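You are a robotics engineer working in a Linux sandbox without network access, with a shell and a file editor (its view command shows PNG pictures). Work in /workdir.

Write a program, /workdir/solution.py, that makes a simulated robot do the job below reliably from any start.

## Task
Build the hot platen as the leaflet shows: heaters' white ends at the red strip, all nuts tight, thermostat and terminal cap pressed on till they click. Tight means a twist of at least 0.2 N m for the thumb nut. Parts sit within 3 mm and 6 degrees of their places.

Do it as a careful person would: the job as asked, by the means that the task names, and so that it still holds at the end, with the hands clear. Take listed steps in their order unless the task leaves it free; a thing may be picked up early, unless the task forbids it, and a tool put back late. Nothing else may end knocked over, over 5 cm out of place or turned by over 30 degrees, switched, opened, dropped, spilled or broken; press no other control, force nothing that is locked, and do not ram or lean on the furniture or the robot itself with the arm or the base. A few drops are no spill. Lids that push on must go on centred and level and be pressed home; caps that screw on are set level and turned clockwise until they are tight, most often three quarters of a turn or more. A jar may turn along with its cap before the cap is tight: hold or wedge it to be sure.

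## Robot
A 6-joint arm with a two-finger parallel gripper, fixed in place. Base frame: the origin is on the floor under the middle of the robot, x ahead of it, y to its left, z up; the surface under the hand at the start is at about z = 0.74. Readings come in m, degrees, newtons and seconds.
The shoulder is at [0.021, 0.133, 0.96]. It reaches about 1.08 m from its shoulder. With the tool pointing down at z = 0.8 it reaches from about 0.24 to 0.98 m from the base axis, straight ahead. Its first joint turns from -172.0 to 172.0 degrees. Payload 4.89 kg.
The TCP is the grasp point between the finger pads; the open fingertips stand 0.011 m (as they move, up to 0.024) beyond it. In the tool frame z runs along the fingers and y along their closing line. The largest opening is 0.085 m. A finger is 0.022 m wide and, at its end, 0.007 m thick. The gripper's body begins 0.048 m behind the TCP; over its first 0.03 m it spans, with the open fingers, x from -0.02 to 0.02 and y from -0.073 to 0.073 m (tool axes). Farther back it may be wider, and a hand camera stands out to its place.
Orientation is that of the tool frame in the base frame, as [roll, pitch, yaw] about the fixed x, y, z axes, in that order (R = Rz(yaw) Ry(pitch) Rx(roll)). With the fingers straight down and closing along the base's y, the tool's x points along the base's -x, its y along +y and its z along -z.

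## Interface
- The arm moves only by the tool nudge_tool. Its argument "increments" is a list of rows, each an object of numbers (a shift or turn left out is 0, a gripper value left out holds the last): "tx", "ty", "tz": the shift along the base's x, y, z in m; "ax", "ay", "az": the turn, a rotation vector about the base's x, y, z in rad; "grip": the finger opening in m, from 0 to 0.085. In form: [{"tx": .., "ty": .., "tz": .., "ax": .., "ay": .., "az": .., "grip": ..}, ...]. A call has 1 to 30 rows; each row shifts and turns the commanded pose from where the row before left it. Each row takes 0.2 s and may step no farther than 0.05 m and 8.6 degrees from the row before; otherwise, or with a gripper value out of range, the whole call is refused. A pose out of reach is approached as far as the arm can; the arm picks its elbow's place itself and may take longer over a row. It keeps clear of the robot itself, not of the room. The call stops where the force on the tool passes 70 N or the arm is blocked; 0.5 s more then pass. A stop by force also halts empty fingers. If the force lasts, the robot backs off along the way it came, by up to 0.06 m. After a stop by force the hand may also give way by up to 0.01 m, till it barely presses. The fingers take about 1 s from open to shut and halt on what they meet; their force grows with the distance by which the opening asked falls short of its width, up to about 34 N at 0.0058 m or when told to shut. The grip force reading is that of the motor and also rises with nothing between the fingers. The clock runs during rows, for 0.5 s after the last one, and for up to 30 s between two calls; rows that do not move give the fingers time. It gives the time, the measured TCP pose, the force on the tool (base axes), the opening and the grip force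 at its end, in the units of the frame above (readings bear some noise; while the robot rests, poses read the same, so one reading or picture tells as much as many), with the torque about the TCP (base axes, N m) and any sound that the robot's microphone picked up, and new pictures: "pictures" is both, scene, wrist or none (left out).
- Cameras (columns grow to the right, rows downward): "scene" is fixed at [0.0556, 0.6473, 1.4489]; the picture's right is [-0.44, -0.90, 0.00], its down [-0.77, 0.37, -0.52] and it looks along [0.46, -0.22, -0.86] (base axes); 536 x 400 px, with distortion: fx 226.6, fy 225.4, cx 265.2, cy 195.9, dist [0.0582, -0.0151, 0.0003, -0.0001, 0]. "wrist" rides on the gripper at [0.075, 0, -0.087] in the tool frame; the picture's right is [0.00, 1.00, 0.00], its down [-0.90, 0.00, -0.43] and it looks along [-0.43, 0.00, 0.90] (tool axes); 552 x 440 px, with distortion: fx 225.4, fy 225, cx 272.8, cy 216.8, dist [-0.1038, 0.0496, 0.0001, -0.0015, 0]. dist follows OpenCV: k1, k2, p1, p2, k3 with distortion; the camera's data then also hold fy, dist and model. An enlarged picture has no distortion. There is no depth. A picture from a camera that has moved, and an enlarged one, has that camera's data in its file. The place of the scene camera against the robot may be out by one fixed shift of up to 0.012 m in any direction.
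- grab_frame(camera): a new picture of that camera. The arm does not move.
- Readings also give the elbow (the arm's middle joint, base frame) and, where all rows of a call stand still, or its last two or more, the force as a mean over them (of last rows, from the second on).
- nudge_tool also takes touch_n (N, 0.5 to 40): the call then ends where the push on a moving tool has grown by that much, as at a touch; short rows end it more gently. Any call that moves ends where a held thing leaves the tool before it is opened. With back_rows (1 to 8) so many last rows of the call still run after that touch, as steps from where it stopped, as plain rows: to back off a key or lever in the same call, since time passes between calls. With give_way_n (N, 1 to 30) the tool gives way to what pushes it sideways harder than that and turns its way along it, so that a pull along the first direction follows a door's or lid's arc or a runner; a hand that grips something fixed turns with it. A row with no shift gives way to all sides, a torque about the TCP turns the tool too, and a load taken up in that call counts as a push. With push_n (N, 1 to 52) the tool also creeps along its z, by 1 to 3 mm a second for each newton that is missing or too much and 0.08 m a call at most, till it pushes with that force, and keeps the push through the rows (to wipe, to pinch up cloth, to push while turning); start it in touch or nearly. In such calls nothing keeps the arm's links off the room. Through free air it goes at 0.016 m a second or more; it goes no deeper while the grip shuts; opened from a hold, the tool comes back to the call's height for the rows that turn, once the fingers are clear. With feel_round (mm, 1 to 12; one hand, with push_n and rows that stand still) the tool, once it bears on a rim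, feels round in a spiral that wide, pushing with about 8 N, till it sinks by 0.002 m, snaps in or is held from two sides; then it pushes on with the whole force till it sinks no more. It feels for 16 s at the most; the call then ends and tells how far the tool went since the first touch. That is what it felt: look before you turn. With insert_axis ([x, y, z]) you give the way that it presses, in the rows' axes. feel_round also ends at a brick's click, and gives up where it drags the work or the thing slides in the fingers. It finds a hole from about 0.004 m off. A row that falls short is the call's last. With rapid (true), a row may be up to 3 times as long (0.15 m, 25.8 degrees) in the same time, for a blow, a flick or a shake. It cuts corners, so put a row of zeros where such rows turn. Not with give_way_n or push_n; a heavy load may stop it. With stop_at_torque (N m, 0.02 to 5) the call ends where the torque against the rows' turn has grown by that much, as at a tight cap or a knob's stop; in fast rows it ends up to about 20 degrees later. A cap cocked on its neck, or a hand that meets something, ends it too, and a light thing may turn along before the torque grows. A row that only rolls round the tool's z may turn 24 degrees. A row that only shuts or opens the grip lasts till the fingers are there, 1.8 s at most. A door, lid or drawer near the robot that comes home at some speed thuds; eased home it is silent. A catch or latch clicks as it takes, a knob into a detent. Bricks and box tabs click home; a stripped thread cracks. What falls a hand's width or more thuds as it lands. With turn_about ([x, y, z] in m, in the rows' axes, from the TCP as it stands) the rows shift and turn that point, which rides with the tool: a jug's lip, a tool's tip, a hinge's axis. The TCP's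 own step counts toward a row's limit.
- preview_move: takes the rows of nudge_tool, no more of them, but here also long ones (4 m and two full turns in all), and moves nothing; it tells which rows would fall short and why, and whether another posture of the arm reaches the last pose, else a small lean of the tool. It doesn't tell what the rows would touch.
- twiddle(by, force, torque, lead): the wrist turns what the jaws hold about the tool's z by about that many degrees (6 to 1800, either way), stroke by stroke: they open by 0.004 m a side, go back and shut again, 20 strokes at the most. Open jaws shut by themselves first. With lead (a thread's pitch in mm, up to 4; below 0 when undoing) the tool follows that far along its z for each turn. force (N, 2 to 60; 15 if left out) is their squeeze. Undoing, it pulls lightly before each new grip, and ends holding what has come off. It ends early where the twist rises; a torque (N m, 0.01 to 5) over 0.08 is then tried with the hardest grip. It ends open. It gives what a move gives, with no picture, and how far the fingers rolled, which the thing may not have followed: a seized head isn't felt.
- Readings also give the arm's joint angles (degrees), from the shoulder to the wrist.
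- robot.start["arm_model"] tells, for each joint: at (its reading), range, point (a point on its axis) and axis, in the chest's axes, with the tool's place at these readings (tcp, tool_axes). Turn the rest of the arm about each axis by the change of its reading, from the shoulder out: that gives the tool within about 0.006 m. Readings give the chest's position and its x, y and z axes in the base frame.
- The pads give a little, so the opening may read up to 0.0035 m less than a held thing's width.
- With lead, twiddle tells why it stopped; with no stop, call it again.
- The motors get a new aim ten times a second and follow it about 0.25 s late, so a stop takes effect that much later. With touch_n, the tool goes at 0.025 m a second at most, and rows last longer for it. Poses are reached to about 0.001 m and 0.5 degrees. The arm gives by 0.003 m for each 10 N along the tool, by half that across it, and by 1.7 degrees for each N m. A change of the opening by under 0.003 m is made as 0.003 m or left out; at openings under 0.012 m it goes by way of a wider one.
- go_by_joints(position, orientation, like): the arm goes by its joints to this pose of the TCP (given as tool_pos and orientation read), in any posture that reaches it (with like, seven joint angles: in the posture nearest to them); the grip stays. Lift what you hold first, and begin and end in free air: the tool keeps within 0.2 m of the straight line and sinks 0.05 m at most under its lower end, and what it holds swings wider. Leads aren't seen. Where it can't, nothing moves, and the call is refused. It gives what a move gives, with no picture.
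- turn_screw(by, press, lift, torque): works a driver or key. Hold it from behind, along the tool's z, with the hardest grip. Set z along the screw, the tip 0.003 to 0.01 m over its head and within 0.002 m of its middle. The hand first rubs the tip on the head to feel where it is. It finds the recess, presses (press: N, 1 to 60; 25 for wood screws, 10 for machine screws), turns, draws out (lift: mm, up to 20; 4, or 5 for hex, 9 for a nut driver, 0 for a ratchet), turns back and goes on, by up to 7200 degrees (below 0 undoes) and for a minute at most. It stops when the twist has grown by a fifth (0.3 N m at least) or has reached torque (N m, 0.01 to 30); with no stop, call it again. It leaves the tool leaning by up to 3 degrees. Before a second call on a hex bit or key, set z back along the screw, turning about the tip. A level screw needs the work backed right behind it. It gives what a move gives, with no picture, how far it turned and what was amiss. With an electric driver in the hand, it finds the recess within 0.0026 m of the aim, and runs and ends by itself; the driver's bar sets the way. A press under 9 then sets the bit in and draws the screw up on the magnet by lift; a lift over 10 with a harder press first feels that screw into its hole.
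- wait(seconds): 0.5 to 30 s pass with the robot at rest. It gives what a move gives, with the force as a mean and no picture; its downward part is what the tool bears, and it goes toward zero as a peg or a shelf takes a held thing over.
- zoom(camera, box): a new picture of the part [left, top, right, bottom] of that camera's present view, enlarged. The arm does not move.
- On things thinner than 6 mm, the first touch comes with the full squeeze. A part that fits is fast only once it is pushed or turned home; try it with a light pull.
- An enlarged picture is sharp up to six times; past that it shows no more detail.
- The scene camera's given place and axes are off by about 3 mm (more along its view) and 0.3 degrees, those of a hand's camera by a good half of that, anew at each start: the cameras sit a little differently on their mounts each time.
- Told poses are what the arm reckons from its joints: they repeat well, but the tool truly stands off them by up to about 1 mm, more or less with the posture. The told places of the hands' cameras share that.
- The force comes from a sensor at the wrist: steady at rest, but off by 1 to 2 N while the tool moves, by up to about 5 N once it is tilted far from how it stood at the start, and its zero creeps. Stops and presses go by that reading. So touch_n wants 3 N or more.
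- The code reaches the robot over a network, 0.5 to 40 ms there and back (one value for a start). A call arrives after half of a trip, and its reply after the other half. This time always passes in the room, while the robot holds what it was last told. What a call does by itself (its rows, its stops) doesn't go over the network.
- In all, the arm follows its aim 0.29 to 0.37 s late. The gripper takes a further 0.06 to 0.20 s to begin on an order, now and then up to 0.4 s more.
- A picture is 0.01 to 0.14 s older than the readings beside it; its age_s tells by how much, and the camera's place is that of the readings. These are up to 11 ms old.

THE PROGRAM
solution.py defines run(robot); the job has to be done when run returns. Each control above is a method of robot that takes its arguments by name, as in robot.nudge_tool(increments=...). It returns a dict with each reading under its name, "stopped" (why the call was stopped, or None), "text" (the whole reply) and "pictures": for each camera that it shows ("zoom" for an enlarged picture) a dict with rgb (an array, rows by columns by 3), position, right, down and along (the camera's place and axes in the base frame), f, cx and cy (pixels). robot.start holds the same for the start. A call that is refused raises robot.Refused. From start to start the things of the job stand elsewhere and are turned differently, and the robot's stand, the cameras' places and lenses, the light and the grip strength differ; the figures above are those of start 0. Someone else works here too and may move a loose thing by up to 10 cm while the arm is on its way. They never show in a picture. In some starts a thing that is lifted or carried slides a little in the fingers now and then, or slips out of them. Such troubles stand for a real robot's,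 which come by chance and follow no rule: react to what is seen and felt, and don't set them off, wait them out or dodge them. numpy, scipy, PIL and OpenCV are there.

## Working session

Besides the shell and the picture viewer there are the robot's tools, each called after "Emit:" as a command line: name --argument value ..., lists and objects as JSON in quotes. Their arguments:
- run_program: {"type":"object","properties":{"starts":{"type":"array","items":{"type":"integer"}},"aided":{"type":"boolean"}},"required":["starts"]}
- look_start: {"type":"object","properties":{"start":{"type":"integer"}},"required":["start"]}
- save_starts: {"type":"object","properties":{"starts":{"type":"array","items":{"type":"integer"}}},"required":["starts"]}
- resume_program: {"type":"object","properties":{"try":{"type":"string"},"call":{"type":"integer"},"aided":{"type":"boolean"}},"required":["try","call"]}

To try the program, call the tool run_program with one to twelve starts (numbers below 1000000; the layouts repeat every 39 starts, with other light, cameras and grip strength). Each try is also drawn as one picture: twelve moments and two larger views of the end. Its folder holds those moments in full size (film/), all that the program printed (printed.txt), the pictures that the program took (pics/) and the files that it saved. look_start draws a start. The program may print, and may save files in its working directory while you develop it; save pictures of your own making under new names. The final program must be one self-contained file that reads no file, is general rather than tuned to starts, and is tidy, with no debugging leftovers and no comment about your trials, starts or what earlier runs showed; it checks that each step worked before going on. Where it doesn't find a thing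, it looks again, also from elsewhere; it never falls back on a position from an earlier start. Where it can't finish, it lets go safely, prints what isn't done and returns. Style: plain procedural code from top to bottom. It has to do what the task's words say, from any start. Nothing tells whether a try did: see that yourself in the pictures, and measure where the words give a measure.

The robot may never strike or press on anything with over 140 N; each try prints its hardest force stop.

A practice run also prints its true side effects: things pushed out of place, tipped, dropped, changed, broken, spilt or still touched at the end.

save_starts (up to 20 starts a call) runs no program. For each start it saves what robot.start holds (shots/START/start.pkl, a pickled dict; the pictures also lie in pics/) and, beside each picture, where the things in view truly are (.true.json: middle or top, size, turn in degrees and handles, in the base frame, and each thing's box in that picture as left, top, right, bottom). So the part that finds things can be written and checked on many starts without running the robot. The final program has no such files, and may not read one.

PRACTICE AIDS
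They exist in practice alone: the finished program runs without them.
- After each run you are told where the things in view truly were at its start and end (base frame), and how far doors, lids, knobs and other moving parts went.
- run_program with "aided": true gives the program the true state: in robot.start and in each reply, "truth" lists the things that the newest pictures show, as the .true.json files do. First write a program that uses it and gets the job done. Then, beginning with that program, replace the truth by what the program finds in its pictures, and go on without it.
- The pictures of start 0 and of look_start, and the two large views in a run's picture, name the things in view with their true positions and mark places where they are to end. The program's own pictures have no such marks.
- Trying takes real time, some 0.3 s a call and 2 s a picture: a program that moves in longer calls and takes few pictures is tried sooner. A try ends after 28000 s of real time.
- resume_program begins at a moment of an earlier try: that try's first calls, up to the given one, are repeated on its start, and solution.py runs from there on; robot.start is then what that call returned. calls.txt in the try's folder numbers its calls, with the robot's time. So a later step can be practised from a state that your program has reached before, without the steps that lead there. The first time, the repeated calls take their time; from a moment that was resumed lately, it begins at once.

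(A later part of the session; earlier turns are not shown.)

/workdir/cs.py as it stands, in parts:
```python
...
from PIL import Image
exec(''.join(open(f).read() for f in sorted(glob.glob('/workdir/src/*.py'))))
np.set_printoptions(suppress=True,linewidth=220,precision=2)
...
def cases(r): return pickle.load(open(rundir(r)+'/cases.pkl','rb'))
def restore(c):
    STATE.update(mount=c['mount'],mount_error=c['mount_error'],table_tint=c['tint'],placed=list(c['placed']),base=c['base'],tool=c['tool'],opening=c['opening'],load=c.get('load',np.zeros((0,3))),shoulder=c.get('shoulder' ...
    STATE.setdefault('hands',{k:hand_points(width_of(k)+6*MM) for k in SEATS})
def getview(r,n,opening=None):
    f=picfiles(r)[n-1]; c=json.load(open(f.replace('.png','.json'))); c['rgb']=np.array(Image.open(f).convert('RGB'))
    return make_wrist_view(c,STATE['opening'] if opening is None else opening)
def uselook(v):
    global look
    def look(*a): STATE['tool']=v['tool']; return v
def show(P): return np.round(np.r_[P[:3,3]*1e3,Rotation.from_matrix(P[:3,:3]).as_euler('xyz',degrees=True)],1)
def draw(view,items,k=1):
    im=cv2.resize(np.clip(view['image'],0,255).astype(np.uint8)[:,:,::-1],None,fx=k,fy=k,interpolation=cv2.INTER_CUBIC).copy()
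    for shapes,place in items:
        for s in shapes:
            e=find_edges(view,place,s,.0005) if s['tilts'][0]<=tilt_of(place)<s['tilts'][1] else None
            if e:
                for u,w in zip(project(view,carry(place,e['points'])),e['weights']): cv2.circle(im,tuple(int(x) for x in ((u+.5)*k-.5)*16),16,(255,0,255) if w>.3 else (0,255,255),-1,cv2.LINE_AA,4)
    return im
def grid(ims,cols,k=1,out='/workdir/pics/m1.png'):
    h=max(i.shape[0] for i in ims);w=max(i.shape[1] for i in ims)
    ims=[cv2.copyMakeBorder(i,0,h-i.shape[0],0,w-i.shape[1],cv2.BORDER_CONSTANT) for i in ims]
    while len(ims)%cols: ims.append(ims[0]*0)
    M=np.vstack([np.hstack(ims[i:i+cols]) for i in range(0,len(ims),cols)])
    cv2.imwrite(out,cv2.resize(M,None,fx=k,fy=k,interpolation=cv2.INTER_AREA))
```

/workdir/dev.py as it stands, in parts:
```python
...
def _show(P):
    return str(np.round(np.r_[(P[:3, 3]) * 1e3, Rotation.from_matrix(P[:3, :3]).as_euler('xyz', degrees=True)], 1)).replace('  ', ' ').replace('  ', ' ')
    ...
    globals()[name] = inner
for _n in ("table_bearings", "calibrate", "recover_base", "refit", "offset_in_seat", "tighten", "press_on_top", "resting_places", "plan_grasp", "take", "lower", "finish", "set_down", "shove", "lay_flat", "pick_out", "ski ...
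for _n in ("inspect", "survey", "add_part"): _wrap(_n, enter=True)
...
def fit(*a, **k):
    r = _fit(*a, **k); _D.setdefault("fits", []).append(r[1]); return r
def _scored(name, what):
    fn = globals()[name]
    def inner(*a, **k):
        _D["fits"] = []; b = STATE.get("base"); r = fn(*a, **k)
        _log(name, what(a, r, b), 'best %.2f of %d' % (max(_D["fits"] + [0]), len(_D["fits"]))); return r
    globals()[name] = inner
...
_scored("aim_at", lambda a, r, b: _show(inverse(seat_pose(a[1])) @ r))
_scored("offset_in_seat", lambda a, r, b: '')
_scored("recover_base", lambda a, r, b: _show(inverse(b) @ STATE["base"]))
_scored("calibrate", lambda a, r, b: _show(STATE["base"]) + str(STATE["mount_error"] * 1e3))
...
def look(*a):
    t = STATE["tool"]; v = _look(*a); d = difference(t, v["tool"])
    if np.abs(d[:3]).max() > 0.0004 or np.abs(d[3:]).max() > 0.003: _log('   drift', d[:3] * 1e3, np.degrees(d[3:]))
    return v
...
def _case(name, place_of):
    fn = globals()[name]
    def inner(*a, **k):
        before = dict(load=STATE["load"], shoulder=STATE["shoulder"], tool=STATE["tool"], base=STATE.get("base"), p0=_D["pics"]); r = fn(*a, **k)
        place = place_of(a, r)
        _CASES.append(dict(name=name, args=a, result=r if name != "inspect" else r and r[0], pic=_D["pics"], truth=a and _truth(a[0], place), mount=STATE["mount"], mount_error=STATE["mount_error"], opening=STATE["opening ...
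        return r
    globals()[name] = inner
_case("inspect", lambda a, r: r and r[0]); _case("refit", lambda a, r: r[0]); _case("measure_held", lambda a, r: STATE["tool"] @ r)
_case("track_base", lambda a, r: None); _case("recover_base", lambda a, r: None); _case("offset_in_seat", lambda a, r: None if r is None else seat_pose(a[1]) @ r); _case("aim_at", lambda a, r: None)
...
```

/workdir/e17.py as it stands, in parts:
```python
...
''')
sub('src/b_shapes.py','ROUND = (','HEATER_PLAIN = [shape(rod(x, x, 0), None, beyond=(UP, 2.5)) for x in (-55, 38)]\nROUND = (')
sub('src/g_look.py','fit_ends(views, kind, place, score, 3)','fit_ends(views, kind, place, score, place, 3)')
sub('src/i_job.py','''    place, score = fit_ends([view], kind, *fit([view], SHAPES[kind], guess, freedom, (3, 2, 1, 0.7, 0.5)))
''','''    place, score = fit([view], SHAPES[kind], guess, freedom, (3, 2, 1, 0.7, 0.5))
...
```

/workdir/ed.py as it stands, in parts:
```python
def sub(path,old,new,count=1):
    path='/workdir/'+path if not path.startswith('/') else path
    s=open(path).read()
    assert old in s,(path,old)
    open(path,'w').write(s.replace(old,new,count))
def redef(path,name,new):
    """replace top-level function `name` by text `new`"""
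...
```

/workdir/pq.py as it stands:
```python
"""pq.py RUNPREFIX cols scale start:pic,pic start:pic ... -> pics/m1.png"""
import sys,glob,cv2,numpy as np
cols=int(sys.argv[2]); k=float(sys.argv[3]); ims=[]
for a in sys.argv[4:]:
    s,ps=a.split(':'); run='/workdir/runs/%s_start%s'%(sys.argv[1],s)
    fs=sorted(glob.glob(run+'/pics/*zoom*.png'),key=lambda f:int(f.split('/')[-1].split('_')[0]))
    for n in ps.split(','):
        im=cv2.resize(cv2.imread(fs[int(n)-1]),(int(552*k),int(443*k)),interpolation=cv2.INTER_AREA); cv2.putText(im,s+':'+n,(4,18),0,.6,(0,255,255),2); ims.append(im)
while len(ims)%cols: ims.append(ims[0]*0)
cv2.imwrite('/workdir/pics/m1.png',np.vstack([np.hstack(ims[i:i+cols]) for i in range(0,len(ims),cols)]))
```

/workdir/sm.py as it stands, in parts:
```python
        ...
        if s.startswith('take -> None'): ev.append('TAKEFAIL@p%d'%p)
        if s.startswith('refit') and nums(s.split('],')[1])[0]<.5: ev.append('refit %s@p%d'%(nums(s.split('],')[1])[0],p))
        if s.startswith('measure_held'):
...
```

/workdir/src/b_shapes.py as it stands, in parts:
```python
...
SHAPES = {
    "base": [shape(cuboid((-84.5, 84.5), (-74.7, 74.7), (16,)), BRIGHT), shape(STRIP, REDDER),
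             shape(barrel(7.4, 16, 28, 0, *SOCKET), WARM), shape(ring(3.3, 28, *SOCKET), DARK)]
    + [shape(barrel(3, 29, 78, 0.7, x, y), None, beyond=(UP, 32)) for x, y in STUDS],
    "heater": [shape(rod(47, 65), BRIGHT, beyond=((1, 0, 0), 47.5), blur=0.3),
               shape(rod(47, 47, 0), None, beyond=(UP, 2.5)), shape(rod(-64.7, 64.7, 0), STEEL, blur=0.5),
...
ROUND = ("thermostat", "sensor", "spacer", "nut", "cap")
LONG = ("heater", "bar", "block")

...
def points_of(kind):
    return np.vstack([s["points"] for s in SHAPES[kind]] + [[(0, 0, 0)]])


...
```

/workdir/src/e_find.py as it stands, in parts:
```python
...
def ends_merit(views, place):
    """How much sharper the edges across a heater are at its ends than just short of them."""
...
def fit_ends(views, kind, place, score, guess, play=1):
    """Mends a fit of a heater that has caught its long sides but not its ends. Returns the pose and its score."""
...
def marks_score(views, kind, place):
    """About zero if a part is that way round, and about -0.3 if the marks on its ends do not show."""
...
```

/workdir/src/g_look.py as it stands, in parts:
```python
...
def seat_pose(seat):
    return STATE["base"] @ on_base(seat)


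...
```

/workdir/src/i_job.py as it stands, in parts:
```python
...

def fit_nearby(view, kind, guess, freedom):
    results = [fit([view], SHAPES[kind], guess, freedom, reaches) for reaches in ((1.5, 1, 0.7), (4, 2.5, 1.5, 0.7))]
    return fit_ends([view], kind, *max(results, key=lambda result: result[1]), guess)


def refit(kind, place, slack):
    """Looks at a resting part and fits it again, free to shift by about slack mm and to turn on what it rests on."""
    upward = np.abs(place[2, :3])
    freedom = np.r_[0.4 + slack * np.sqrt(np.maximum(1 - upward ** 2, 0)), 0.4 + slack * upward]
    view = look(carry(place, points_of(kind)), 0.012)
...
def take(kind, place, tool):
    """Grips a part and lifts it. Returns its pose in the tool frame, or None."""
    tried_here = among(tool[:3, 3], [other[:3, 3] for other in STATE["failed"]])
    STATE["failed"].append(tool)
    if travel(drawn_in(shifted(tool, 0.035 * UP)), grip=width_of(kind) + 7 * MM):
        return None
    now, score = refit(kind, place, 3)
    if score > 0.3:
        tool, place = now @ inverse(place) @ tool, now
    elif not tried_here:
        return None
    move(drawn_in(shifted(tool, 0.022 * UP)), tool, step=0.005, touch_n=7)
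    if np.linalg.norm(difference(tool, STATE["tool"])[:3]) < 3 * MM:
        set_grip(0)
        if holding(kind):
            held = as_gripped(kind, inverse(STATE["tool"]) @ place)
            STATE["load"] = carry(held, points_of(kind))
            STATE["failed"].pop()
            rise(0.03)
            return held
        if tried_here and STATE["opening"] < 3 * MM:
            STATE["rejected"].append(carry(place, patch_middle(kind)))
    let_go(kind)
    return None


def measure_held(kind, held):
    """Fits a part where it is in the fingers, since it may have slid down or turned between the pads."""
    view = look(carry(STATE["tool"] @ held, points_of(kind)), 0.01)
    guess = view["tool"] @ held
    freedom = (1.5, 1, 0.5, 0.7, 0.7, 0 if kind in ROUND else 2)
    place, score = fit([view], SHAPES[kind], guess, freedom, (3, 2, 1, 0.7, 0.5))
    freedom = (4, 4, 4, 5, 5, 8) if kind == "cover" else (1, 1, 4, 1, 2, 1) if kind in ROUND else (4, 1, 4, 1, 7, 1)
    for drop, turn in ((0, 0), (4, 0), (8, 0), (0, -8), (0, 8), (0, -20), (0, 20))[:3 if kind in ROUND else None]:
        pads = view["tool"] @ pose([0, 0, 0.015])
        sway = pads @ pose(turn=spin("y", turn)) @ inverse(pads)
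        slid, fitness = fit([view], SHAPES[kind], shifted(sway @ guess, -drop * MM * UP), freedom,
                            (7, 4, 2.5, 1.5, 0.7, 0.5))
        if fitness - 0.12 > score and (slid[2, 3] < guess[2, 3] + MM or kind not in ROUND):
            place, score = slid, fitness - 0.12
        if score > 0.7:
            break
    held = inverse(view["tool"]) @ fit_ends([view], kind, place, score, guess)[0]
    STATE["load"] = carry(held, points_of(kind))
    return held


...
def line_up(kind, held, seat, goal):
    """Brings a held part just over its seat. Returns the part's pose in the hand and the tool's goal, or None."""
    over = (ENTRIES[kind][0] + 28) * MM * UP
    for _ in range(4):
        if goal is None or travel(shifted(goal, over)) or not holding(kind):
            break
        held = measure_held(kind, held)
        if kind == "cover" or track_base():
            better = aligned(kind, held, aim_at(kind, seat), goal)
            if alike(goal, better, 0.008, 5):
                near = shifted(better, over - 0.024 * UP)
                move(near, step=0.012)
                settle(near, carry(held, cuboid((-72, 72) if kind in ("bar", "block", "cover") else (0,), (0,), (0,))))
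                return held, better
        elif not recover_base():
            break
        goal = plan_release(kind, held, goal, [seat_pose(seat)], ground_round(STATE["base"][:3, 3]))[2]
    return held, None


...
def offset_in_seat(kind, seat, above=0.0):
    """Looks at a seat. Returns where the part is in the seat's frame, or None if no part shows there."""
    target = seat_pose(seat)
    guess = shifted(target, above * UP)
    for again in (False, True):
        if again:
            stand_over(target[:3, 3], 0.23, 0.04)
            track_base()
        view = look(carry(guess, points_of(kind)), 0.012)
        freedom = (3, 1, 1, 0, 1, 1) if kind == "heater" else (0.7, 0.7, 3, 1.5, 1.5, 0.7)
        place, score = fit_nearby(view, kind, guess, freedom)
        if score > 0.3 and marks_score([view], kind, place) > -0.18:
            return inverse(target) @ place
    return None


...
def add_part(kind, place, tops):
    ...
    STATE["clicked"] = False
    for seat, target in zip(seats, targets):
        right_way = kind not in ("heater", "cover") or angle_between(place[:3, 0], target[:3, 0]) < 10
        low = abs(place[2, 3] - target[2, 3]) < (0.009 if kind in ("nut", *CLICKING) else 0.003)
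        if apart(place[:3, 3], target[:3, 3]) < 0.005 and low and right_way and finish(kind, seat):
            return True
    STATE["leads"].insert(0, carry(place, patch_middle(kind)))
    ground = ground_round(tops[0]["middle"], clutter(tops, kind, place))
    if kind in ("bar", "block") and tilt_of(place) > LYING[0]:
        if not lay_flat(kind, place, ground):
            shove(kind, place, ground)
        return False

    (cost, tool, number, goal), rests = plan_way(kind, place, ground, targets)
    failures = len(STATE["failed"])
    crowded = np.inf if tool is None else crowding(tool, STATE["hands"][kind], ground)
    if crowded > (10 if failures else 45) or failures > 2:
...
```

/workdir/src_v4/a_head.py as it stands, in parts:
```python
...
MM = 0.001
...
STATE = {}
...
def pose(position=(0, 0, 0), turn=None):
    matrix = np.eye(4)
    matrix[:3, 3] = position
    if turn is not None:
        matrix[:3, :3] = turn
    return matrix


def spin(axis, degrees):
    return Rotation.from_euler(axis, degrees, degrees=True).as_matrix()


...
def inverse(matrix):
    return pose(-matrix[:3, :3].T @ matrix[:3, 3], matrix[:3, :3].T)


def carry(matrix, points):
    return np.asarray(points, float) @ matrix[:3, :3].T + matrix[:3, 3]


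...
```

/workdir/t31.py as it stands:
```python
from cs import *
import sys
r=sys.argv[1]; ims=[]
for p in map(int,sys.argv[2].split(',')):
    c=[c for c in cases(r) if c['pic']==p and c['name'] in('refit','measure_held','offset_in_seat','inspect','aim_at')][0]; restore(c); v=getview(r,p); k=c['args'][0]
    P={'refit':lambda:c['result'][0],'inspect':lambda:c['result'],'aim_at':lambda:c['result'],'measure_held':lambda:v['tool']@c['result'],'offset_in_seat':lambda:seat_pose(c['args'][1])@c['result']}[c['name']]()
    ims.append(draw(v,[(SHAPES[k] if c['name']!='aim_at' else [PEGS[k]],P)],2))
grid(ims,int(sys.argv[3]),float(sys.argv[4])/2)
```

```bash
cd /workdir; grep -E "offset_in_seat (bar|block)" -A1 runs/041_start57/log.txt | grep -v '^--' | cut -c1-170 | head -30; for s in 39 41 42 43 44 47 48 53 54 55 97; do grep -E "offset_in_seat (bar|block)" -A1 runs/041_start$s/log.txt | grep -v '^--' | sed 's/.*-> //; s/.*best/best/' | tr '\n' ' ' | sed 's/ of 2//g'; echo; done; python pq.py 041 4 0.8 43:77,78,79,80,82,104,106 57:77
```

```text
   356 c223 p72   offset_in_seat bar (0,52,28.6,0) 0 -> [-0. 0.1 0.2 -0.2 -0.4 0.1] 
   356 c223 p72   offset_in_seat  best 0.90 of 2
   395 c250 p79   offset_in_seat bar (0,-52,28.6,0) 0 -> [-0.1 0. 0.9 -0.1 -1. 0. ] 
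   395 c250 p79   offset_in_seat  best 0.80 of 2
   439 c275 p86   offset_in_seat block (0,52,38.8,0) 0 -> [-0. 0.5 0.3 -0.5 0. -0.1] 
   439 c275 p86   offset_in_seat  best 0.91 of 2
   481 c300 p93   offset_in_seat block (0,-52,38.8,0) 0 -> [-0.1 0.5 4.6 -0.5 -2.7 -0.2] 
   481 c300 p93   offset_in_seat  best 0.85 of 2
   491 c311 p100   offset_in_seat block (0,-52,38.8,0) 0 -> [ 0. 0.6 5. -1.4 -2.8 0. ] 
   491 c311 p100   offset_in_seat  best 0.88 of 5
   521 c334 p105   offset_in_seat block (0,-52,38.8,0) 0 -> [ 0. 0.2 4.7 -0.7 -2.9 0.1] 
   521 c334 p105   offset_in_seat  best 0.90 of 2
   532 c345 p112   offset_in_seat block (0,-52,38.8,0) 0 -> [ 0.5 0.2 5. -0.8 -2.7 0.2] 
   532 c345 p112   offset_in_seat  best 0.90 of 5
   561 c368 p117   offset_in_seat block (0,-52,38.8,0) 0 -> [ 0.1 0.4 4.9 -0.9 -2.8 -0.1] 
   561 c368 p117   offset_in_seat  best 0.87 of 2
   569 c376 p122   offset_in_seat block (0,-52,38.8,0) 0 -> [-0.2 -0.2 0.9 -0.1 0.3 -0.3] 
   569 c376 p122   offset_in_seat  best 0.30 of 2
[ 0.4 -0.3 -0.2 0.2 -0.5 0.3]  best 0.91 [ 0.2 0.4 -0.5 -0.2 -0.5 0.1]  best 0.91 [-0.6 0.1 0.5 -0.2 -0. 0.1]  best 0.89 [-0.2 -0.1 0.4 0.1 -0. 0.2]  best 0.86 
[ 0.4 0. -0.1 -0. -0.6 0.2]  best 0.90 [-0.1 -0.3 0.1 0.2 0.4 0.2]  best 0.91 [-0.2 -0.4 0.5 0.2 0.1 0.2]  best 0.89 [ 0.2 0.4 0.4 -0.1 -0. -0.3]  best 0.89 
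[ 0.2 0.5 0.4 -0.3 -0.6 0.1]  best 0.91 [ 0.4 0.2 0.1 -0.1 -0.6 0.3]  best 0.89 [ 0.3 0.3 0.3 -0.2 -0.1 -0.1]  best 0.89 [-0.2 0.1 0.1 -0.1 0.1 -0.1]  best 0.91 
[ 0.4 0.2 0.2 -0.1 -0.2 -0. ]  best 0.92 [ 0.6 0.6 -0.3 -0.4 -0.5 -0.1]  best 0.92 [ 0.6 -0. 0.4 0. -0. -0.3]  best 0.92 [ 0.3 -0.1 0.7 0. 0.3 -0.3]  best 0.90 
[-0. 0.2 -0.3 -0.2 0.4 -0.3]  best 0.92 [-0.1 0.4 -0.4 -0.4 0.5 0.1]  best 0.92 [-0.6 0.3 0.1 0.1 -0.1 -0.1]  best 0.88 [-0.1 0.3 0.1 -0.3 -0. 0.1]  best 0.86 
[-0.1 0.4 0.4 -0.3 -0.4 0.2]  best 0.92 [ 0.4 0.6 0. -0.4 -0.7 -0. ]  best 0.90 [ 0.4 0.3 0.8 -0.2 -0. 0.3]  best 0.82 [-0.1 0.3 0.8 -0. 0.1 -0.1]  best 0.91 
[-0.3 0.1 0. -0.1 -0.1 -0.2]  best 0.90 [ 0.5 0.3 -0.2 -0.2 -0.3 -0. ]  best 0.91 [ 0.2 -0.1 0.2 0.3 0.1 0.1]  best 0.87 [ 0. -0.2 0.3 -0.1 0.2 -0.1]  best 0.88 
[-0.5 0.4 0.4 -0.4 -0.1 0.1]  best 0.91 [ 0.1 0.4 -0.2 -0.3 -0.3 0. ]  best 0.91 [-0.6 0.1 0.5 -0.1 0.1 -0. ]  best 0.91 [-0.2 -0.2 0.2 0.3 0.1 -0.1]  best 0.90 
[ 0.1 0.1 -0.5 -0.1 -0.6 0.2]  best 0.92 [ 0.7 0.6 -0.7 -0.4 -0.6 0. ]  best 0.91 [-0. -0.2 -0.2 0.1 0.1 -0.1]  best 0.90 [-0.6 0.4 -0.3 -0. 0. -0.3]  best 0.90 
[-0.4 0. -0.6 -0.1 -0.4 0.1]  best 0.87 [ 0.4 0.7 -0.5 -0.4 -0.6 0.1]  best 0.92 [-0.2 0.2 0.1 0. 0. -0.1]  best 0.91 [-0.1 0.3 0. -0. -0. -0.2]  best 0.89 
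[-0.2 0.1 -0.1 -0.2 -0.3 -0.1]  best 0.88 [ 0.1 -0.2 -0.3 0.2 -0.4 0.2]  best 0.91 [ 0.4 -0. -0. 0.1 -0. -0.3]  best 0.91 [-0. 0.2 0.2 0. 0. 0. ]  best 0.93 
```

View /workdir/pics/m1.png

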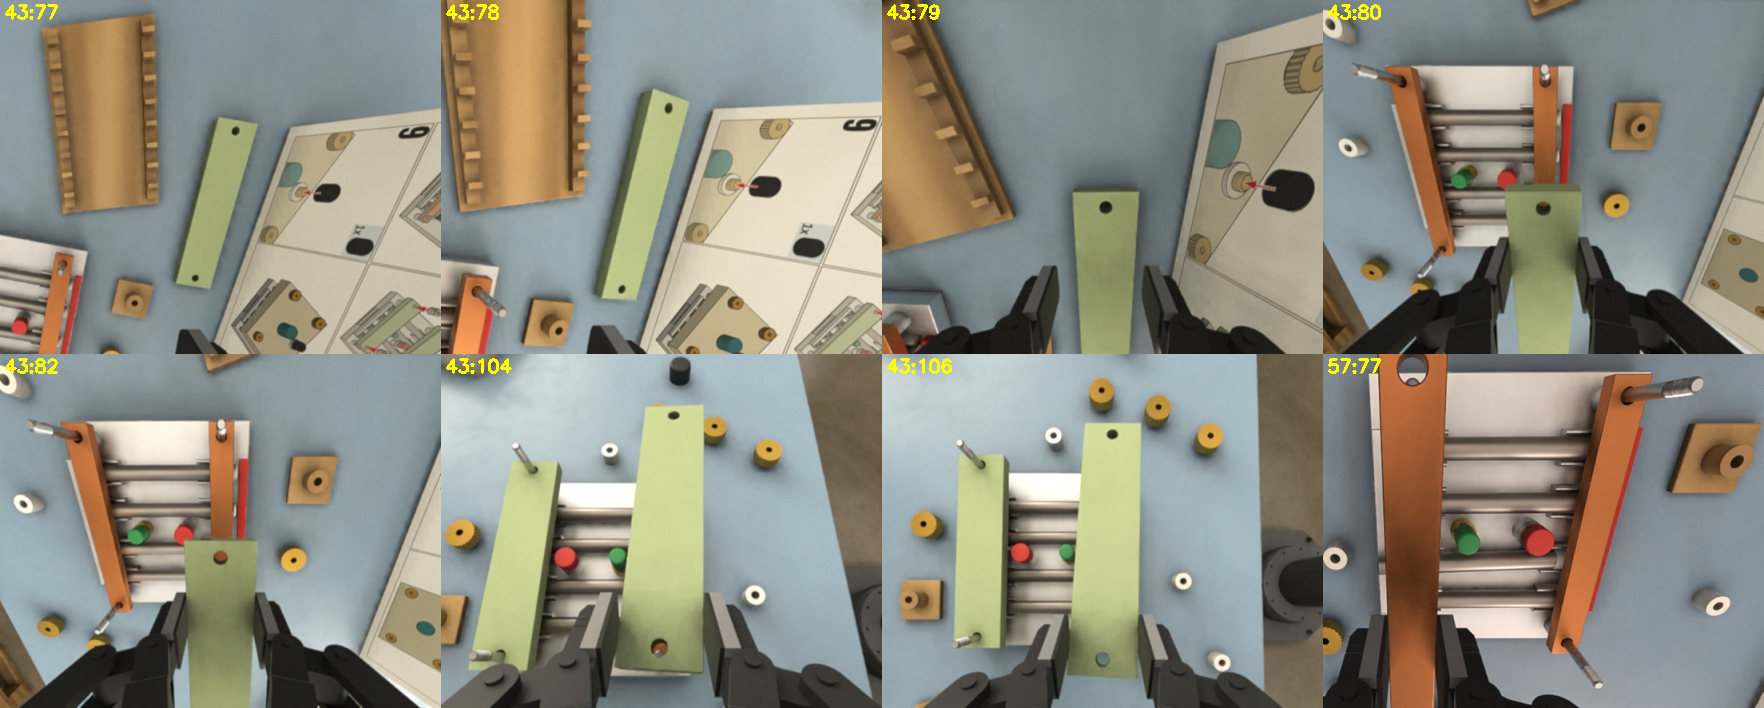

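```bash
cd /workdir; cat > t36.py <<'EOF'
import glob,re,numpy as np
R={}
for f in sorted(glob.glob('runs/0*/log.txt')):
    n=int(f.split('/')[1][:3])
    if n<14: continue
    kind=None;L=open(f).read().splitlines()
    for l in L:
        m=re.match(r'\s*(\d+) c(\d+) p(\d+) +(.*)',l)
        if not m: continue
        s=m[4];w=s.split();tag=f.split('/')[1].replace('_start','/')+':'+m[3]
        if s.startswith('> add_part'): kind=w[2]
        if s.startswith('refit'): R.setdefault(('refit',kind),[]).append((float(s.split('],')[1].split(')')[0]),tag))
        if s.startswith('measure_held'): R.setdefault(('held',kind),[]).append((float(w[-3]),tag))
        if s.startswith('offset_in_seat  best'): R.setdefault(('seat',kind),[]).append((float(w[-3]),tag))
for k in sorted(R):
    v=sorted(R[k]); s=np.array([x[0] for x in v]); print(k,len(v),np.percentile(s,[10,50]).round(2),'low',(s<.2).sum(),' '.join('%.2f(%s)'%x for x in v if .2<=x[0]<.58)[:230])
EOF
python t36.py
```

```text
Traceback (most recent call last):
  File "/workdir/t36.py", line 13, in <module>
    if s.startswith('measure_held'): R.setdefault(('held',kind),[]).append((float(w[-3]),tag))
                                                                            ~~~~~^^^^^^^
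ValueError: could not convert string to float: ']'
```

```bash
cd /workdir; ls runs | cut -c1-3 | uniq -c | tr '\n' ' '; sed -i "s/if s.startswith('measure_held')/if s.startswith('measure_held') and 'best' in s/" t36.py; python t36.py
```

```text
      1 002       1 003       1 004       1 005       1 006       3 007       1 010       1 011       1 012       1 013      12 014       2 015       1 016       3 017       8 018      12 019       8 020      12 021      11 022       1 023       1 024       1 025       1 026       1 027       1 028       1 029       1 030       1 031       1 032       1 033       1 034       1 035       1 036       1 037       1 038       1 039       1 040      12 041 ('held', 'bar') 99 [0.78 0.88] low 0 
('held', 'block') 101 [0.82 0.94] low 0 0.28(041/43:80) 0.28(041/43:86) 0.31(041/43:82) 0.33(041/43:84) 0.48(041/43:106) 0.54(041/43:104)
('held', 'cap') 76 [0.93 0.95] low 0 
('held', 'cover') 55 [0.94 0.97] low 0 
('held', 'heater') 290 [0.77 0.86] low 0 
('held', 'nut') 159 [0.85 0.93] low 0 0.44(039/8:27) 0.54(022/12:236)
('held', 'sensor') 56 [0.6  0.72] low 0 0.43(021/6:84) 0.48(020/50:104) 0.55(018/17:97) 0.56(020/91:103) 0.57(022/6:85)
('held', 'spacer') 212 [0.54 0.71] low 0 0.42(020/87:144) 0.44(041/44:94) 0.45(022/12:180) 0.46(019/12:100) 0.46(019/13:122) 0.48(020/87:188) 0.48(022/6:153) 0.49(019/5:94) 0.49(019/6:134) 0.49(041/41:145) 0.51(018/17:132) 0.51(018/7:136) 0.51(020/19:136) 0.51(041/48:94)
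('held', 'thermostat') 116 [0.42 0.56] low 0 0.36(020/50:67) 0.38(021/6:71) 0.38(021/7:65) 0.40(021/10:119) 0.40(021/10:89) 0.40(041/44:52) 0.41(021/10:101) 0.41(021/10:113) 0.41(021/10:64) 0.41(021/10:82) 0.41(021/11:59) 0.42(021/10:131) 0.42(021/10:137) 0.42(021/10:70) 0.4
('refit', 'bar') 123 [0.94 1.  ] low 3 
('refit', 'block') 124 [0.94 1.  ] low 2 0.34(041/43:79)
('refit', 'cap') 59 [0.99 1.  ] low 0 
('refit', 'cover') 64 [0.93 0.98] low 0 
('refit', 'heater') 374 [0.63 0.72] low 2 0.40(018/3:32) 0.43(018/17:53) 0.51(041/47:44) 0.52(041/57:47) 0.53(041/47:49) 0.54(017/0:23) 0.55(017/0:45) 0.56(017/1:28) 0.56(019/0:28) 0.57(018/17:58) 0.58(016/2:43) 0.58(022/9:41)
('refit', 'nut') 213 [0.66 0.98] low 13 0.35(018/1:136) 0.41(020/19:187) 0.44(039/8:26) 0.57(019/11:143)
('refit', 'sensor') 72 [0.84 1.  ] low 0 
('refit', 'spacer') 253 [0.92 0.99] low 4 
('refit', 'thermostat') 141 [0.48 1.  ] low 8 0.33(021/7:64) 0.34(021/3:118) 0.41(021/7:98) 0.42(021/3:94) 0.45(021/8:113) 0.47(021/8:142) 0.48(021/11:58) 0.49(021/11:70) 0.50(021/10:118) 0.50(021/3:87) 0.50(021/10:112) 0.50(021/7:110) 0.51(021/8:101) 0.51(021/7:70) 0.52(021/
('seat', 'bar') 101 [0.89 0.91] low 0 
('seat', 'block') 101 [0.85 0.89] low 0 0.30(041/57:122)
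('seat', 'cap') 38 [1. 1.] low 0 
('seat', 'cover') 68 [0.91 0.93] low 0 
('seat', 'heater') 252 [0.67 0.83] low 0 0.45(041/57:51)
('seat', 'nut') 264 [0.91 0.96] low 0 
('seat', 'sensor') 53 [0.63 0.69] low 0 0.57(041/53:71)
('seat', 'spacer') 191 [0.5  0.58] low 0 0.46(036/7:15) 0.47(020/50:205) 0.48(018/7:164) 0.48(020/19:151) 0.48(020/87:148) 0.48(022/9:178) 0.49(018/10:137) 0.49(018/3:161) 0.49(019/0:135) 0.49(019/12:128) 0.49(019/13:126) 0.49(019/16:127) 0.49(020/87:192) 0.49(041/41:149
('seat', 'thermostat') 62 [0.84 1.  ] low 0 
```

```bash
cd /workdir; grep -E " p(8[7-9]|9[0-9]|10[0-9]) " runs/041_start43/log.txt | grep -vE "drift|aim_at|identify" | cut -c1-200; python t31.py 041_start43 101,103,104,106 4 0.8
```

```text
   546 c315 p87   track_base [-0.2 -0.1 0. -0. -0. 0.1] best 0.67 of 3
   553 c320 p87  line_up  -> ([ 23.4 0.3 29.6 179.7 -10.8 1.7],[822.4 -10. 803.1 179.9 -10.8 91.4]) 
   553 c320 p87  start [ -0.4 0.3 44. 179.9 -10.8 91.6]
   556 c322 p87     . nudge_tool {'touch_n': 5} [ 0.3  0.3 33. ] F [0.1, -0.1, 1.2]  0.038   stopped in row 3: the force on the tool changed by as much as was asked; th
   558 c323 p87     . nudge_tool {'push_n': 5} [ 0.3  0.4 32.8] F [-0.1, -0.1, 3.9] [-0.26, 0.0, 3.06] 0.038   
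   576 c325 p87     . nudge_tool {'push_n': 8, 'feel_round': 1.5} [-0.2  0.2 31.6] F [-0.6, 1.1, 7.4] [0.13, 1.07, 7.88] 0.038   
   578 c328 p87     . nudge_tool {'touch_n': 5} [ 0.1 -0.3 31.5] F [0.1, -0.1, 0.2]  0.038   stopped in row 3: the force on the tool changed by as much as was asked; th
   580 c329 p87     . nudge_tool {'push_n': 5} [-0.   0.2 30.5] F [0.1, -0.1, 3.8] [0.17, -0.13, 2.19] 0.038   
   598 c331 p87     . nudge_tool {'push_n': 8, 'feel_round': 3} [-0.9 -0.2 23.4] F [1.4, 1.9, 7.9] [0.07, 1.45, 7.55] 0.038   
   600 c333 p87     . nudge_tool {'touch_n': 5} [-2.2 -0.4 22.5] F [0.0, -0.4, -0.2]  0.038   stopped in row 3: the force on the tool changed by as much as was asked; th
   601 c334 p87     . nudge_tool {'push_n': 8} [-1.9 -0.1 22.3] F [-2.0, 1.2, 7.9] [-1.35, 0.64, 5.85] 0.038   
   608 c336 p87     . nudge_tool {'push_n': 8, 'feel_round': 1.5} [-0.9  3.  15.9] F [-0.3, 0.0, 1.1] [-0.14, 1.31, 6.65] 0.038   stopped in row 3: it sank and bears again, or is held from two sides; 
   608 c337 p87     . nudge_tool {'touch_n': 5} [-0.8  3.3 15.8] F [0.4, 0.4, 0.9]  0.038   stopped in row 3: the force on the tool changed by as much as was asked; th
   610 c338 p87     . nudge_tool {'push_n': 16} [-0.6  3.4 15.8] F [-2.8, 0.6, 15.2] [-2.39, 0.47, 12.84] 0.038   
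   612 c340 p87  lower  -> False 
   622 c345 p87     . nudge_tool {'touch_n': 5} [141.  148.6 -27. ] F [0.6, -0.9, 2.1]  0.038   stopped in row 7: the force on the tool changed by as much as was asked; th
   626 c347 p87  set_down  -> None 
   626 c347 p87 add_part  -> None 
   628 c349 p88 recover_base  -> True 
   628 c349 p88 recover_base [ 0.3 -0.4 0. -0. -0. 0.1] best 0.67 of 3
   628 c349 p88 > inspect block [962 168 746]
   631 c351 p89  sightings ({}) block -> (([964 103 752],92)) 
   633 c353 p90  sightings ({}) block -> (([966  98 752],96)) 
   635 c355 p91 inspect  -> ([967.4 100.3 740. 0. 0. 94. ],({},{})) 
   635 c355 p91 > add_part block [967.4 100.3 740. 0. 0. 94. ] ({},{})
   635 c355 p91  plan_grasp  -> (5.49,[966.2 100.2 766.9 176. 0. 94. ],0,[821.7 18.3 805.3 180. 0. 89.8]) 
   643 c359 p92   refit  -> ([967.3 100.7 740.1 -0. 0.1 94. ],0.935) 
   648 c362 p92  take  -> [ 0.3 -0. 26.8 180. 0.1 0. ] 
   651 c364 p93   measure_held [ 0.4 -0.1 27.2 -180.  0.1 -0.1] d[ 0. 0.1 -0.4 0. 0. 0.1] best 0.95 of 2
   651 c365 p94   track_base [ 0.2 0.1 0. -0. -0. -0.3] best 0.66 of 3
   654 c367 p94  line_up  -> ([ 0.4 -0.1 27.2 -180.  0.1 -0.1],[821.9 17.5 805.7 180. 0.1 89.5]) 
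   654 c367 p94  start [ 0.  0.2 44.3 -179.9 0. 89.4]
   659 c369 p94     . nudge_tool {'touch_n': 5} [0.5 0.6 2.3] F [-0.1, -0.6, 0.6]  0.038   stopped in row 13: the force on the tool changed by as much as was asked; t
   660 c370 p94     . nudge_tool {'push_n': 5} [0.1 0.4 2.2] F [0.4, 1.3, 4.5] [0.46, 0.75, 3.33] 0.038   
   661 c371 p94  lower  -> True 
   664 c374 p95   track_base [-0.3 0.5 0. -0. -0. 0.2] best 0.72 of 3
   664 c375 p96   offset_in_seat block (0,52,38.8,0) 0 -> [ 0.6 -0. 0.4 0. -0. -0.3] 
   664 c375 p96   offset_in_seat  best 0.92 of 2
   664 c375 p96  finish  -> True 
   664 c375 p96 add_part  -> True 
   666 c377 p97 recover_base  -> True 
   666 c377 p97 recover_base [-0. -1. 0. 0. 0. -0.] best 0.91 of 10
   666 c378 p98 track_base [ 0.4 0.6 -0. 0. -0. 0.2] best 0.60 of 3
   666 c379 p99 offset_in_seat sensor (0,-20,17,0) 0 -> [ 0.1 -0.2 -1.3 -0.7 -0. -0. ] 
   666 c379 p99 offset_in_seat  best 0.82 of 2
   666 c379 p99 > inspect block [985 462 752]
   670 c381 p100  sightings ({}) block -> (([984 458 752],148)) 
   672 c383 p101 inspect  -> ([985.9 461.2 740. 0. 0. 148.2],({},{})) 
   672 c383 p101 > add_part block [985.9 461.2 740. 0. 0. 148.2] ({},{})
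   672 c383 p101  plan_grasp  -> (29.7,[ 924.5 496.3 768.6 -172. -45. -31.8],0,[ 718.1 88.6 807.2 -180. -44.7 -90.1]) 
   674 c385 p102  resting_places  -> (([817.9 425.2 742. 0. 0. 116.5],[817.9 425.2 742. 0. 0. -63.5]),{}) 
   674 c385 p102  plan_grasp  -> (29.7,[ 924.5 496.3 768.6 -172. -45. -31.8],0,[786.6 488.1 770.7 180. -44.7 -63.5]) 
   686 c390 p103   refit  -> ([986.6 462.1 740.2 -0. 0. 148.4],0.94) 
   691 c393 p103  take  -> [ 30. 0. 70.3 180. 44.8 180. ] 
   695 c395 p104   measure_held [ 47.1 -0.2 55.4 -179.8 27. -179.6] d[-1.6 -0.2 22.6 -0.1 17.8 -0.4] best 0.54 of 8
   695 c396 p105   track_base [-0.3 1.2 0. 0. 0. -0.2] best 0.80 of 2
   697 c398 p106   measure_held [ 41.  1.9 61.9 -179.1 31.1 -178. ] d[ 2.4 2.1 -8.6 -0.1 -4.1 -1.4] best 0.48 of 8
   697 c399 p107   track_base [ 0.6 -0.6 0. 0. 0. 0.3] best 0.73 of 3
   699 c400 p107  line_up  -> ([ 41.  1.9 61.9 -179.1 31.1 -178. ],[718.6 85. 810.3 179.8 -31.1 -88.2]) 
   699 c400 p107  start [ -0. -0.2 43.7 179.5 -30.9 -87.9]
   704 c402 p107  lower  -> True 
   707 c405 p108   track_base [-0.1 -0.3 0. 0. -0. -0. ] best 0.61 of 3
   707 c406 p109   offset_in_seat block (0,-52,38.8,0) 0 -> [ 0.3 -0.1 0.7 0. 0.3 -0.3] 
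   707 c406 p109   offset_in_seat  best 0.90 of 2
   707 c406 p109  finish  -> True 
   707 c406 p109 add_part  -> True 
   707 c406 p109 sightings ({},{},{},{},{},{}) spacer -> (([640  42 752],0),([ 768 -105  752],0),([662 130 752],0),([603 122 752],0),([908 193 752],0),([887 264 752],0)) 
   707 c406 p109 > inspect spacer [640  42 752]
```

View /workdir/pics/m1.png

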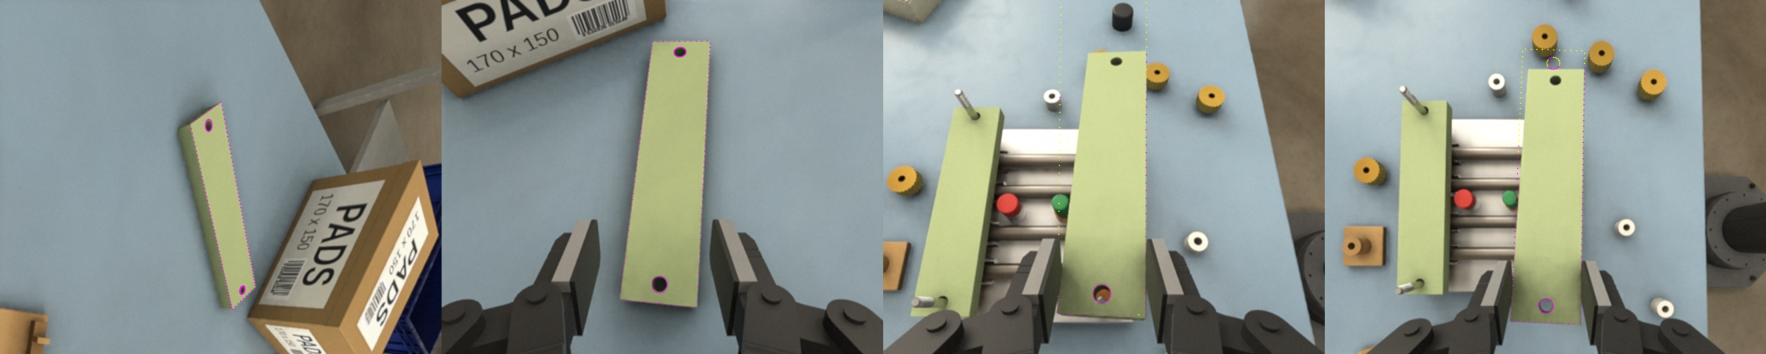

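```bash
cd /workdir; cat > e18.py <<'EOF'
from ed import *
sub('src/b_shapes.py','LONG = ("heater", "bar", "block")','SLABS = ("bar", "block")\nLONG = ("heater", *SLABS)')
import glob,re
for f in glob.glob('src/*.py'):
    s=open(f).read(); s2=s.replace('in ("bar", "block")','in SLABS').replace('("bar", "block", "cover")','(*SLABS, "cover")')
    open(f,'w').write(s2)
redef('src/i_job.py','fit_nearby','''
def fit_nearby(view, kind, guess, freedom):
    """Fits a part that should be at or near a pose. Returns its pose, or None if it does not show there."""
    searches = [(1.5, 1, 0.7), (4, 2.5, 1.5, 0.7)] + [(12, 8, 5, 3, 1.5, 0.7)] * (kind in SLABS)
    results = [fit([view], SHAPES[kind], guess, freedom, reaches) for reaches in searches]
    place, score = fit_ends([view], kind, *max(results, key=lambda result: result[1]), guess)
    ends_show = kind != "heater" or ends_merit([view], place) > 0.3
    return place if ends_show and score > (0.55 if kind in (*SLABS, "cover") else 0.3) else None
''')
sub('src/i_job.py','''    now, score = refit(kind, place, 3)
    if score > 0.3:
''','''    now = refit(kind, place)
    if now is not None:
''')
redef('src/i_job.py','refit','''
def refit(kind, place):
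    """Looks at a resting part and fits it again, free to shift and turn on what it rests on."""
    upward = np.abs(place[2, :3])
    freedom = 0.4 + 3 * np.r_[np.sqrt(np.maximum(1 - upward ** 2, 0)), upward]
    return fit_nearby(look(carry(place, points_of(kind)), 0.012), kind, place, freedom)
''')
sub('src/i_job.py','''        freedom = (3, 1, 1, 0, 1, 1) if kind == "heater" else (0.7, 0.7, 3, 1.5, 1.5, 0.7)
        place, score = fit_nearby(view, kind, guess, freedom)
        if score > 0.3 and marks_score([view], kind, place) > -0.18:
''','''        freedom = (3, 1, 1, 0, 1, 1) if kind == "heater" else (0.7, 0.7, 3, 1.5, 3 if kind in SLABS else 1.5, 0.7)
        place = fit_nearby(view, kind, guess, freedom)
        if place is not None and marks_score([view], kind, place) > -0.18:
''')
sub('src/i_job.py','''    freedom = (4, 4, 4, 5, 5, 8) if kind == "cover" else (1, 1, 4, 1, 2, 1) if kind in ROUND else (4, 1, 4, 1, 7, 1)
''','''    freedom = (1, 1, 4, 1, 2, 1) if kind in ROUND else (4, 1, 4, 1, 7, 1) if kind == "heater" else (4, 4, 4, 4, 6, 6)
    reaches = (14, 10) * (kind in SLABS) + (7, 4, 2.5, 1.5, 0.7, 0.5)
''')
sub('src/i_job.py''',''', freedom,
                            (7, 4, 2.5, 1.5, 0.7, 0.5))''',', freedom, reaches)')
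sub('dev.py','_case("refit", lambda a, r: r[0])','_case("refit", lambda a, r: r)')
sub('dev.py','''_scored("offset_in_seat", lambda a, r, b: '')''','''_scored("offset_in_seat", lambda a, r, b: '')
_scored("refit", lambda a, r, b: 'd' + _show(inverse(a[1]) @ r) if r is not None else 'NOT SEEN')''')
sub('dev.py','"recover_base", "refit", ','"recover_base", ')
sub('sm.py','''        if s.startswith('refit') and nums(s.split('],')[1])[0]<.5: ev.append('refit %s@p%d'%(nums(s.split('],')[1])[0],p))''','''        if s.startswith('refit') and 'best' in s and (float(w[-3])<.5 or 'NOT' in s): ev.append('refit%s %s@p%d'%('NO'*('NOT' in s),w[-3],p))''')
EOF
python e18.py; cat > t37.py <<'EOF'
from cs import *
import cs,sys,glob
from multiprocessing import Pool
cs.stand_over=lambda *a:None; cs.track_base=lambda:None
def job(d):
    res=[];rng=np.random.default_rng(0); r=d.split('/')[1]
    for c in cases(r):
        if not c['args'] or not isinstance(c['args'][0],str) or c['result'] is None or c['name'] in('aim_at','inspect'): continue
        k=c['args'][0]
        if k not in sys.argv[2].split(','): continue
        for pert in (0,1)[:1+(c['name']=='measure_held')]:
            restore(c); STATE['base']=c['base_after']; v=getview(r,c['pic']); uselook(v)
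            S=pose(rng.uniform(-1,1,3)*[5,3,4]*MM*pert,spin('yz',rng.uniform(-1,1,2)*[15,4]*pert))
            R=c['result'][0] if isinstance(c['result'],tuple) else c['result']
            if c['name']=='refit': o=refit(k,c['args'][1])
            if c['name']=='measure_held': o=measure_held(k,c['args'][1]@S)
            if c['name']=='offset_in_seat': o=offset_in_seat(*c['args'])
            e=inverse(R)@o if o is not None else pose([.099,0,0])
            res.append(((k,c['name'],pert),(np.abs(e[:3,3]).max()*1e3,r[9:],c['pic'],show(e))))
    return res
res={}
with Pool(2) as p:
    for x in p.map(job,sorted(glob.glob('runs/%s*'%sys.argv[1]))):
        for k,v in x: res.setdefault(k,[]).append(v)
for k,v in sorted(res.items()):
    v.sort(key=lambda x:-x[0]); print(k,np.percentile([x[0] for x in v],[50,75,90]))
    for x in v[:6]:
        if x[0]>1: print('    %.2f'%x[0],*x[1:])
EOF
time python t37.py 041 bar,block,cover,heater
```

```text
('bar', 'measure_held', 0) [0. 0. 0.]
('bar', 'measure_held', 1) [0.81 2.92 5.11]
    10.43 43 66 [10.4  0.1 -4.  -0.5  1.8  0.2]
    5.40 48 66 [-0.9 -0.4 -5.4  0.   3.  -0.3]
    5.27 39 66 [ 5.3 -0.2 -3.4 -0.5  1.  -0. ]
    4.76 44 66 [-0.8  0.2 -4.8 -0.   2.8  0.1]
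    4.75 42 66 [ 4.8  0.  -3.2  0.   0.7  0. ]
    4.53 97 68 [ 4.5 -0.1 -3.2 -0.   0.4  0. ]
('bar', 'offset_in_seat', 0) [0.11 0.12 0.16]
('bar', 'refit', 0) [0. 0. 0.]
('block', 'measure_held', 0) [0.   0.   1.61]
    27.27 43 104 [ 10.6   4.3 -27.3   3.  -22.6  -3.4]
    8.26 43 86 [-6.7 -0.6 -8.3  0.3 26.4  1.9]
    5.61 43 106 [ 1.3  1.3 -5.6  2.5 -5.7 -0.9]
    1.61 43 82 [-1.6 -0.  -0.1 -0.3  0.2  0. ]
('block', 'measure_held', 1) [0.15 0.48 5.37]
    23.34 43 104 [ 22.    3.2 -23.3   0.2 -22.5  -3.4]
    6.22 43 82 [-6.2  0.  -0.3  0.   0.5  0. ]
    5.76 43 80 [ 5.8  0.1  1.  -0.1 -1.8  0.1]
    5.37 43 106 [ 1.2  1.3 -5.4  2.5 -5.8 -0.9]
    4.47 43 84 [-4.5 -0.6 -3.5  0.1  4.4 -0.7]
    2.11 39 87 [-2.1 -0.   0.1 -0.2  0.1 -0. ]
('block', 'offset_in_seat', 0) [0.   0.02 0.25]
    2.82 57 122 [-0.1  0.6  2.8 -2.4 -3.3  0.6]
('block', 'refit', 0) [0. 0. 0.]
    99.00 43 79 [99.  0.  0.  0.  0.  0.]
('cover', 'measure_held', 0) [0. 0. 0.]
('cover', 'measure_held', 1) [0.02 0.03 0.04]
('cover', 'offset_in_seat', 0) [0. 0. 0.]
('cover', 'refit', 0) [0. 0. 0.]
('heater', 'measure_held', 0) [0. 0. 0.]
    8.82 57 48 [-8.8 -0.   4.7  0.1 -2.5 -0.1]
('heater', 'measure_held', 1) [1.68 2.2  6.04]
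    9.38 53 25 [ 6.3 -2.3  9.4  0.2 -1.4  1.9]
    8.19 39 38 [  1.7   0.3  -8.2  -0.2 -10.2  -0.3]
    7.99 44 38 [ 2.4  0.4 -8.  -0.1 -9.1 -0.4]
    7.15 42 38 [ 1.4  0.5 -7.1 -0.1 -8.9 -0.6]
    7.03 39 24 [  4.   -1.2  -7.    0.1 -16.    1.4]
    5.93 53 54 [-5.9  2.2 -1.8 -0.2 10.6  3. ]
('heater', 'offset_in_seat', 0) [0. 0. 0.]
    7.79 57 51 [-7.8  0.3 -0.2 -0.   0.4 -0. ]
('heater', 'refit', 0) [0. 0. 0.]
    7.61 57 47 [-7.6  1.4 -0.6  0.   0.7 -1.4]
real	0m32.085s
user	0m58.067s
sys	0m0.188s
```

```bash
cd /workdir; cat > t38.py <<'EOF'
from cs import *
import cs
cs.stand_over=lambda *a:None; cs.track_base=lambda:None
ims=[]
for r,p in (('041_start57',79),('041_start43',66),('041_start43',104),('041_start43',106)):
    c=[c for c in cases(r) if c['pic']==p and c['name'] in('offset_in_seat','measure_held')][0]
    restore(c); STATE['base']=c['base_after']; v=getview(r,p); uselook(v); k=c['args'][0]
    P=v['tool']@measure_held(*c['args']) if c['name']=='measure_held' else seat_pose(c['args'][1])@offset_in_seat(*c['args'])
    print(fit([v],SHAPES[k],P,np.zeros(6),(.7,))[1])
    ims.append(draw(v,[(SHAPES[k],P)],2))
    if p==79:
        for z,t in((4.6,-2.7),(3,-2),(6,-3)):
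            Q,s=fit([v],SHAPES[k],seat_pose(c['args'][1])@pose([0,0,z*MM],spin('y',t)),(.7,.7,3,1.5,3,.7),(2,1.5,1,.7)); print(show(inverse(seat_pose(c['args'][1]))@Q),s)
grid(ims,4,.42)
EOF
python t38.py
```

```text
0.8006030325733481
[ 0.1  0.   4.4 -0.2 -4.   0. ] 0.9061303758905048
[ 0.1  0.   4.4 -0.2 -4.1  0. ] 0.9061431942951111
[ 0.2  0.   4.5 -0.3 -3.9  0. ] 0.9061097377822513
0.883495145631068
0.8394717476850637
0.9356662326388888
```

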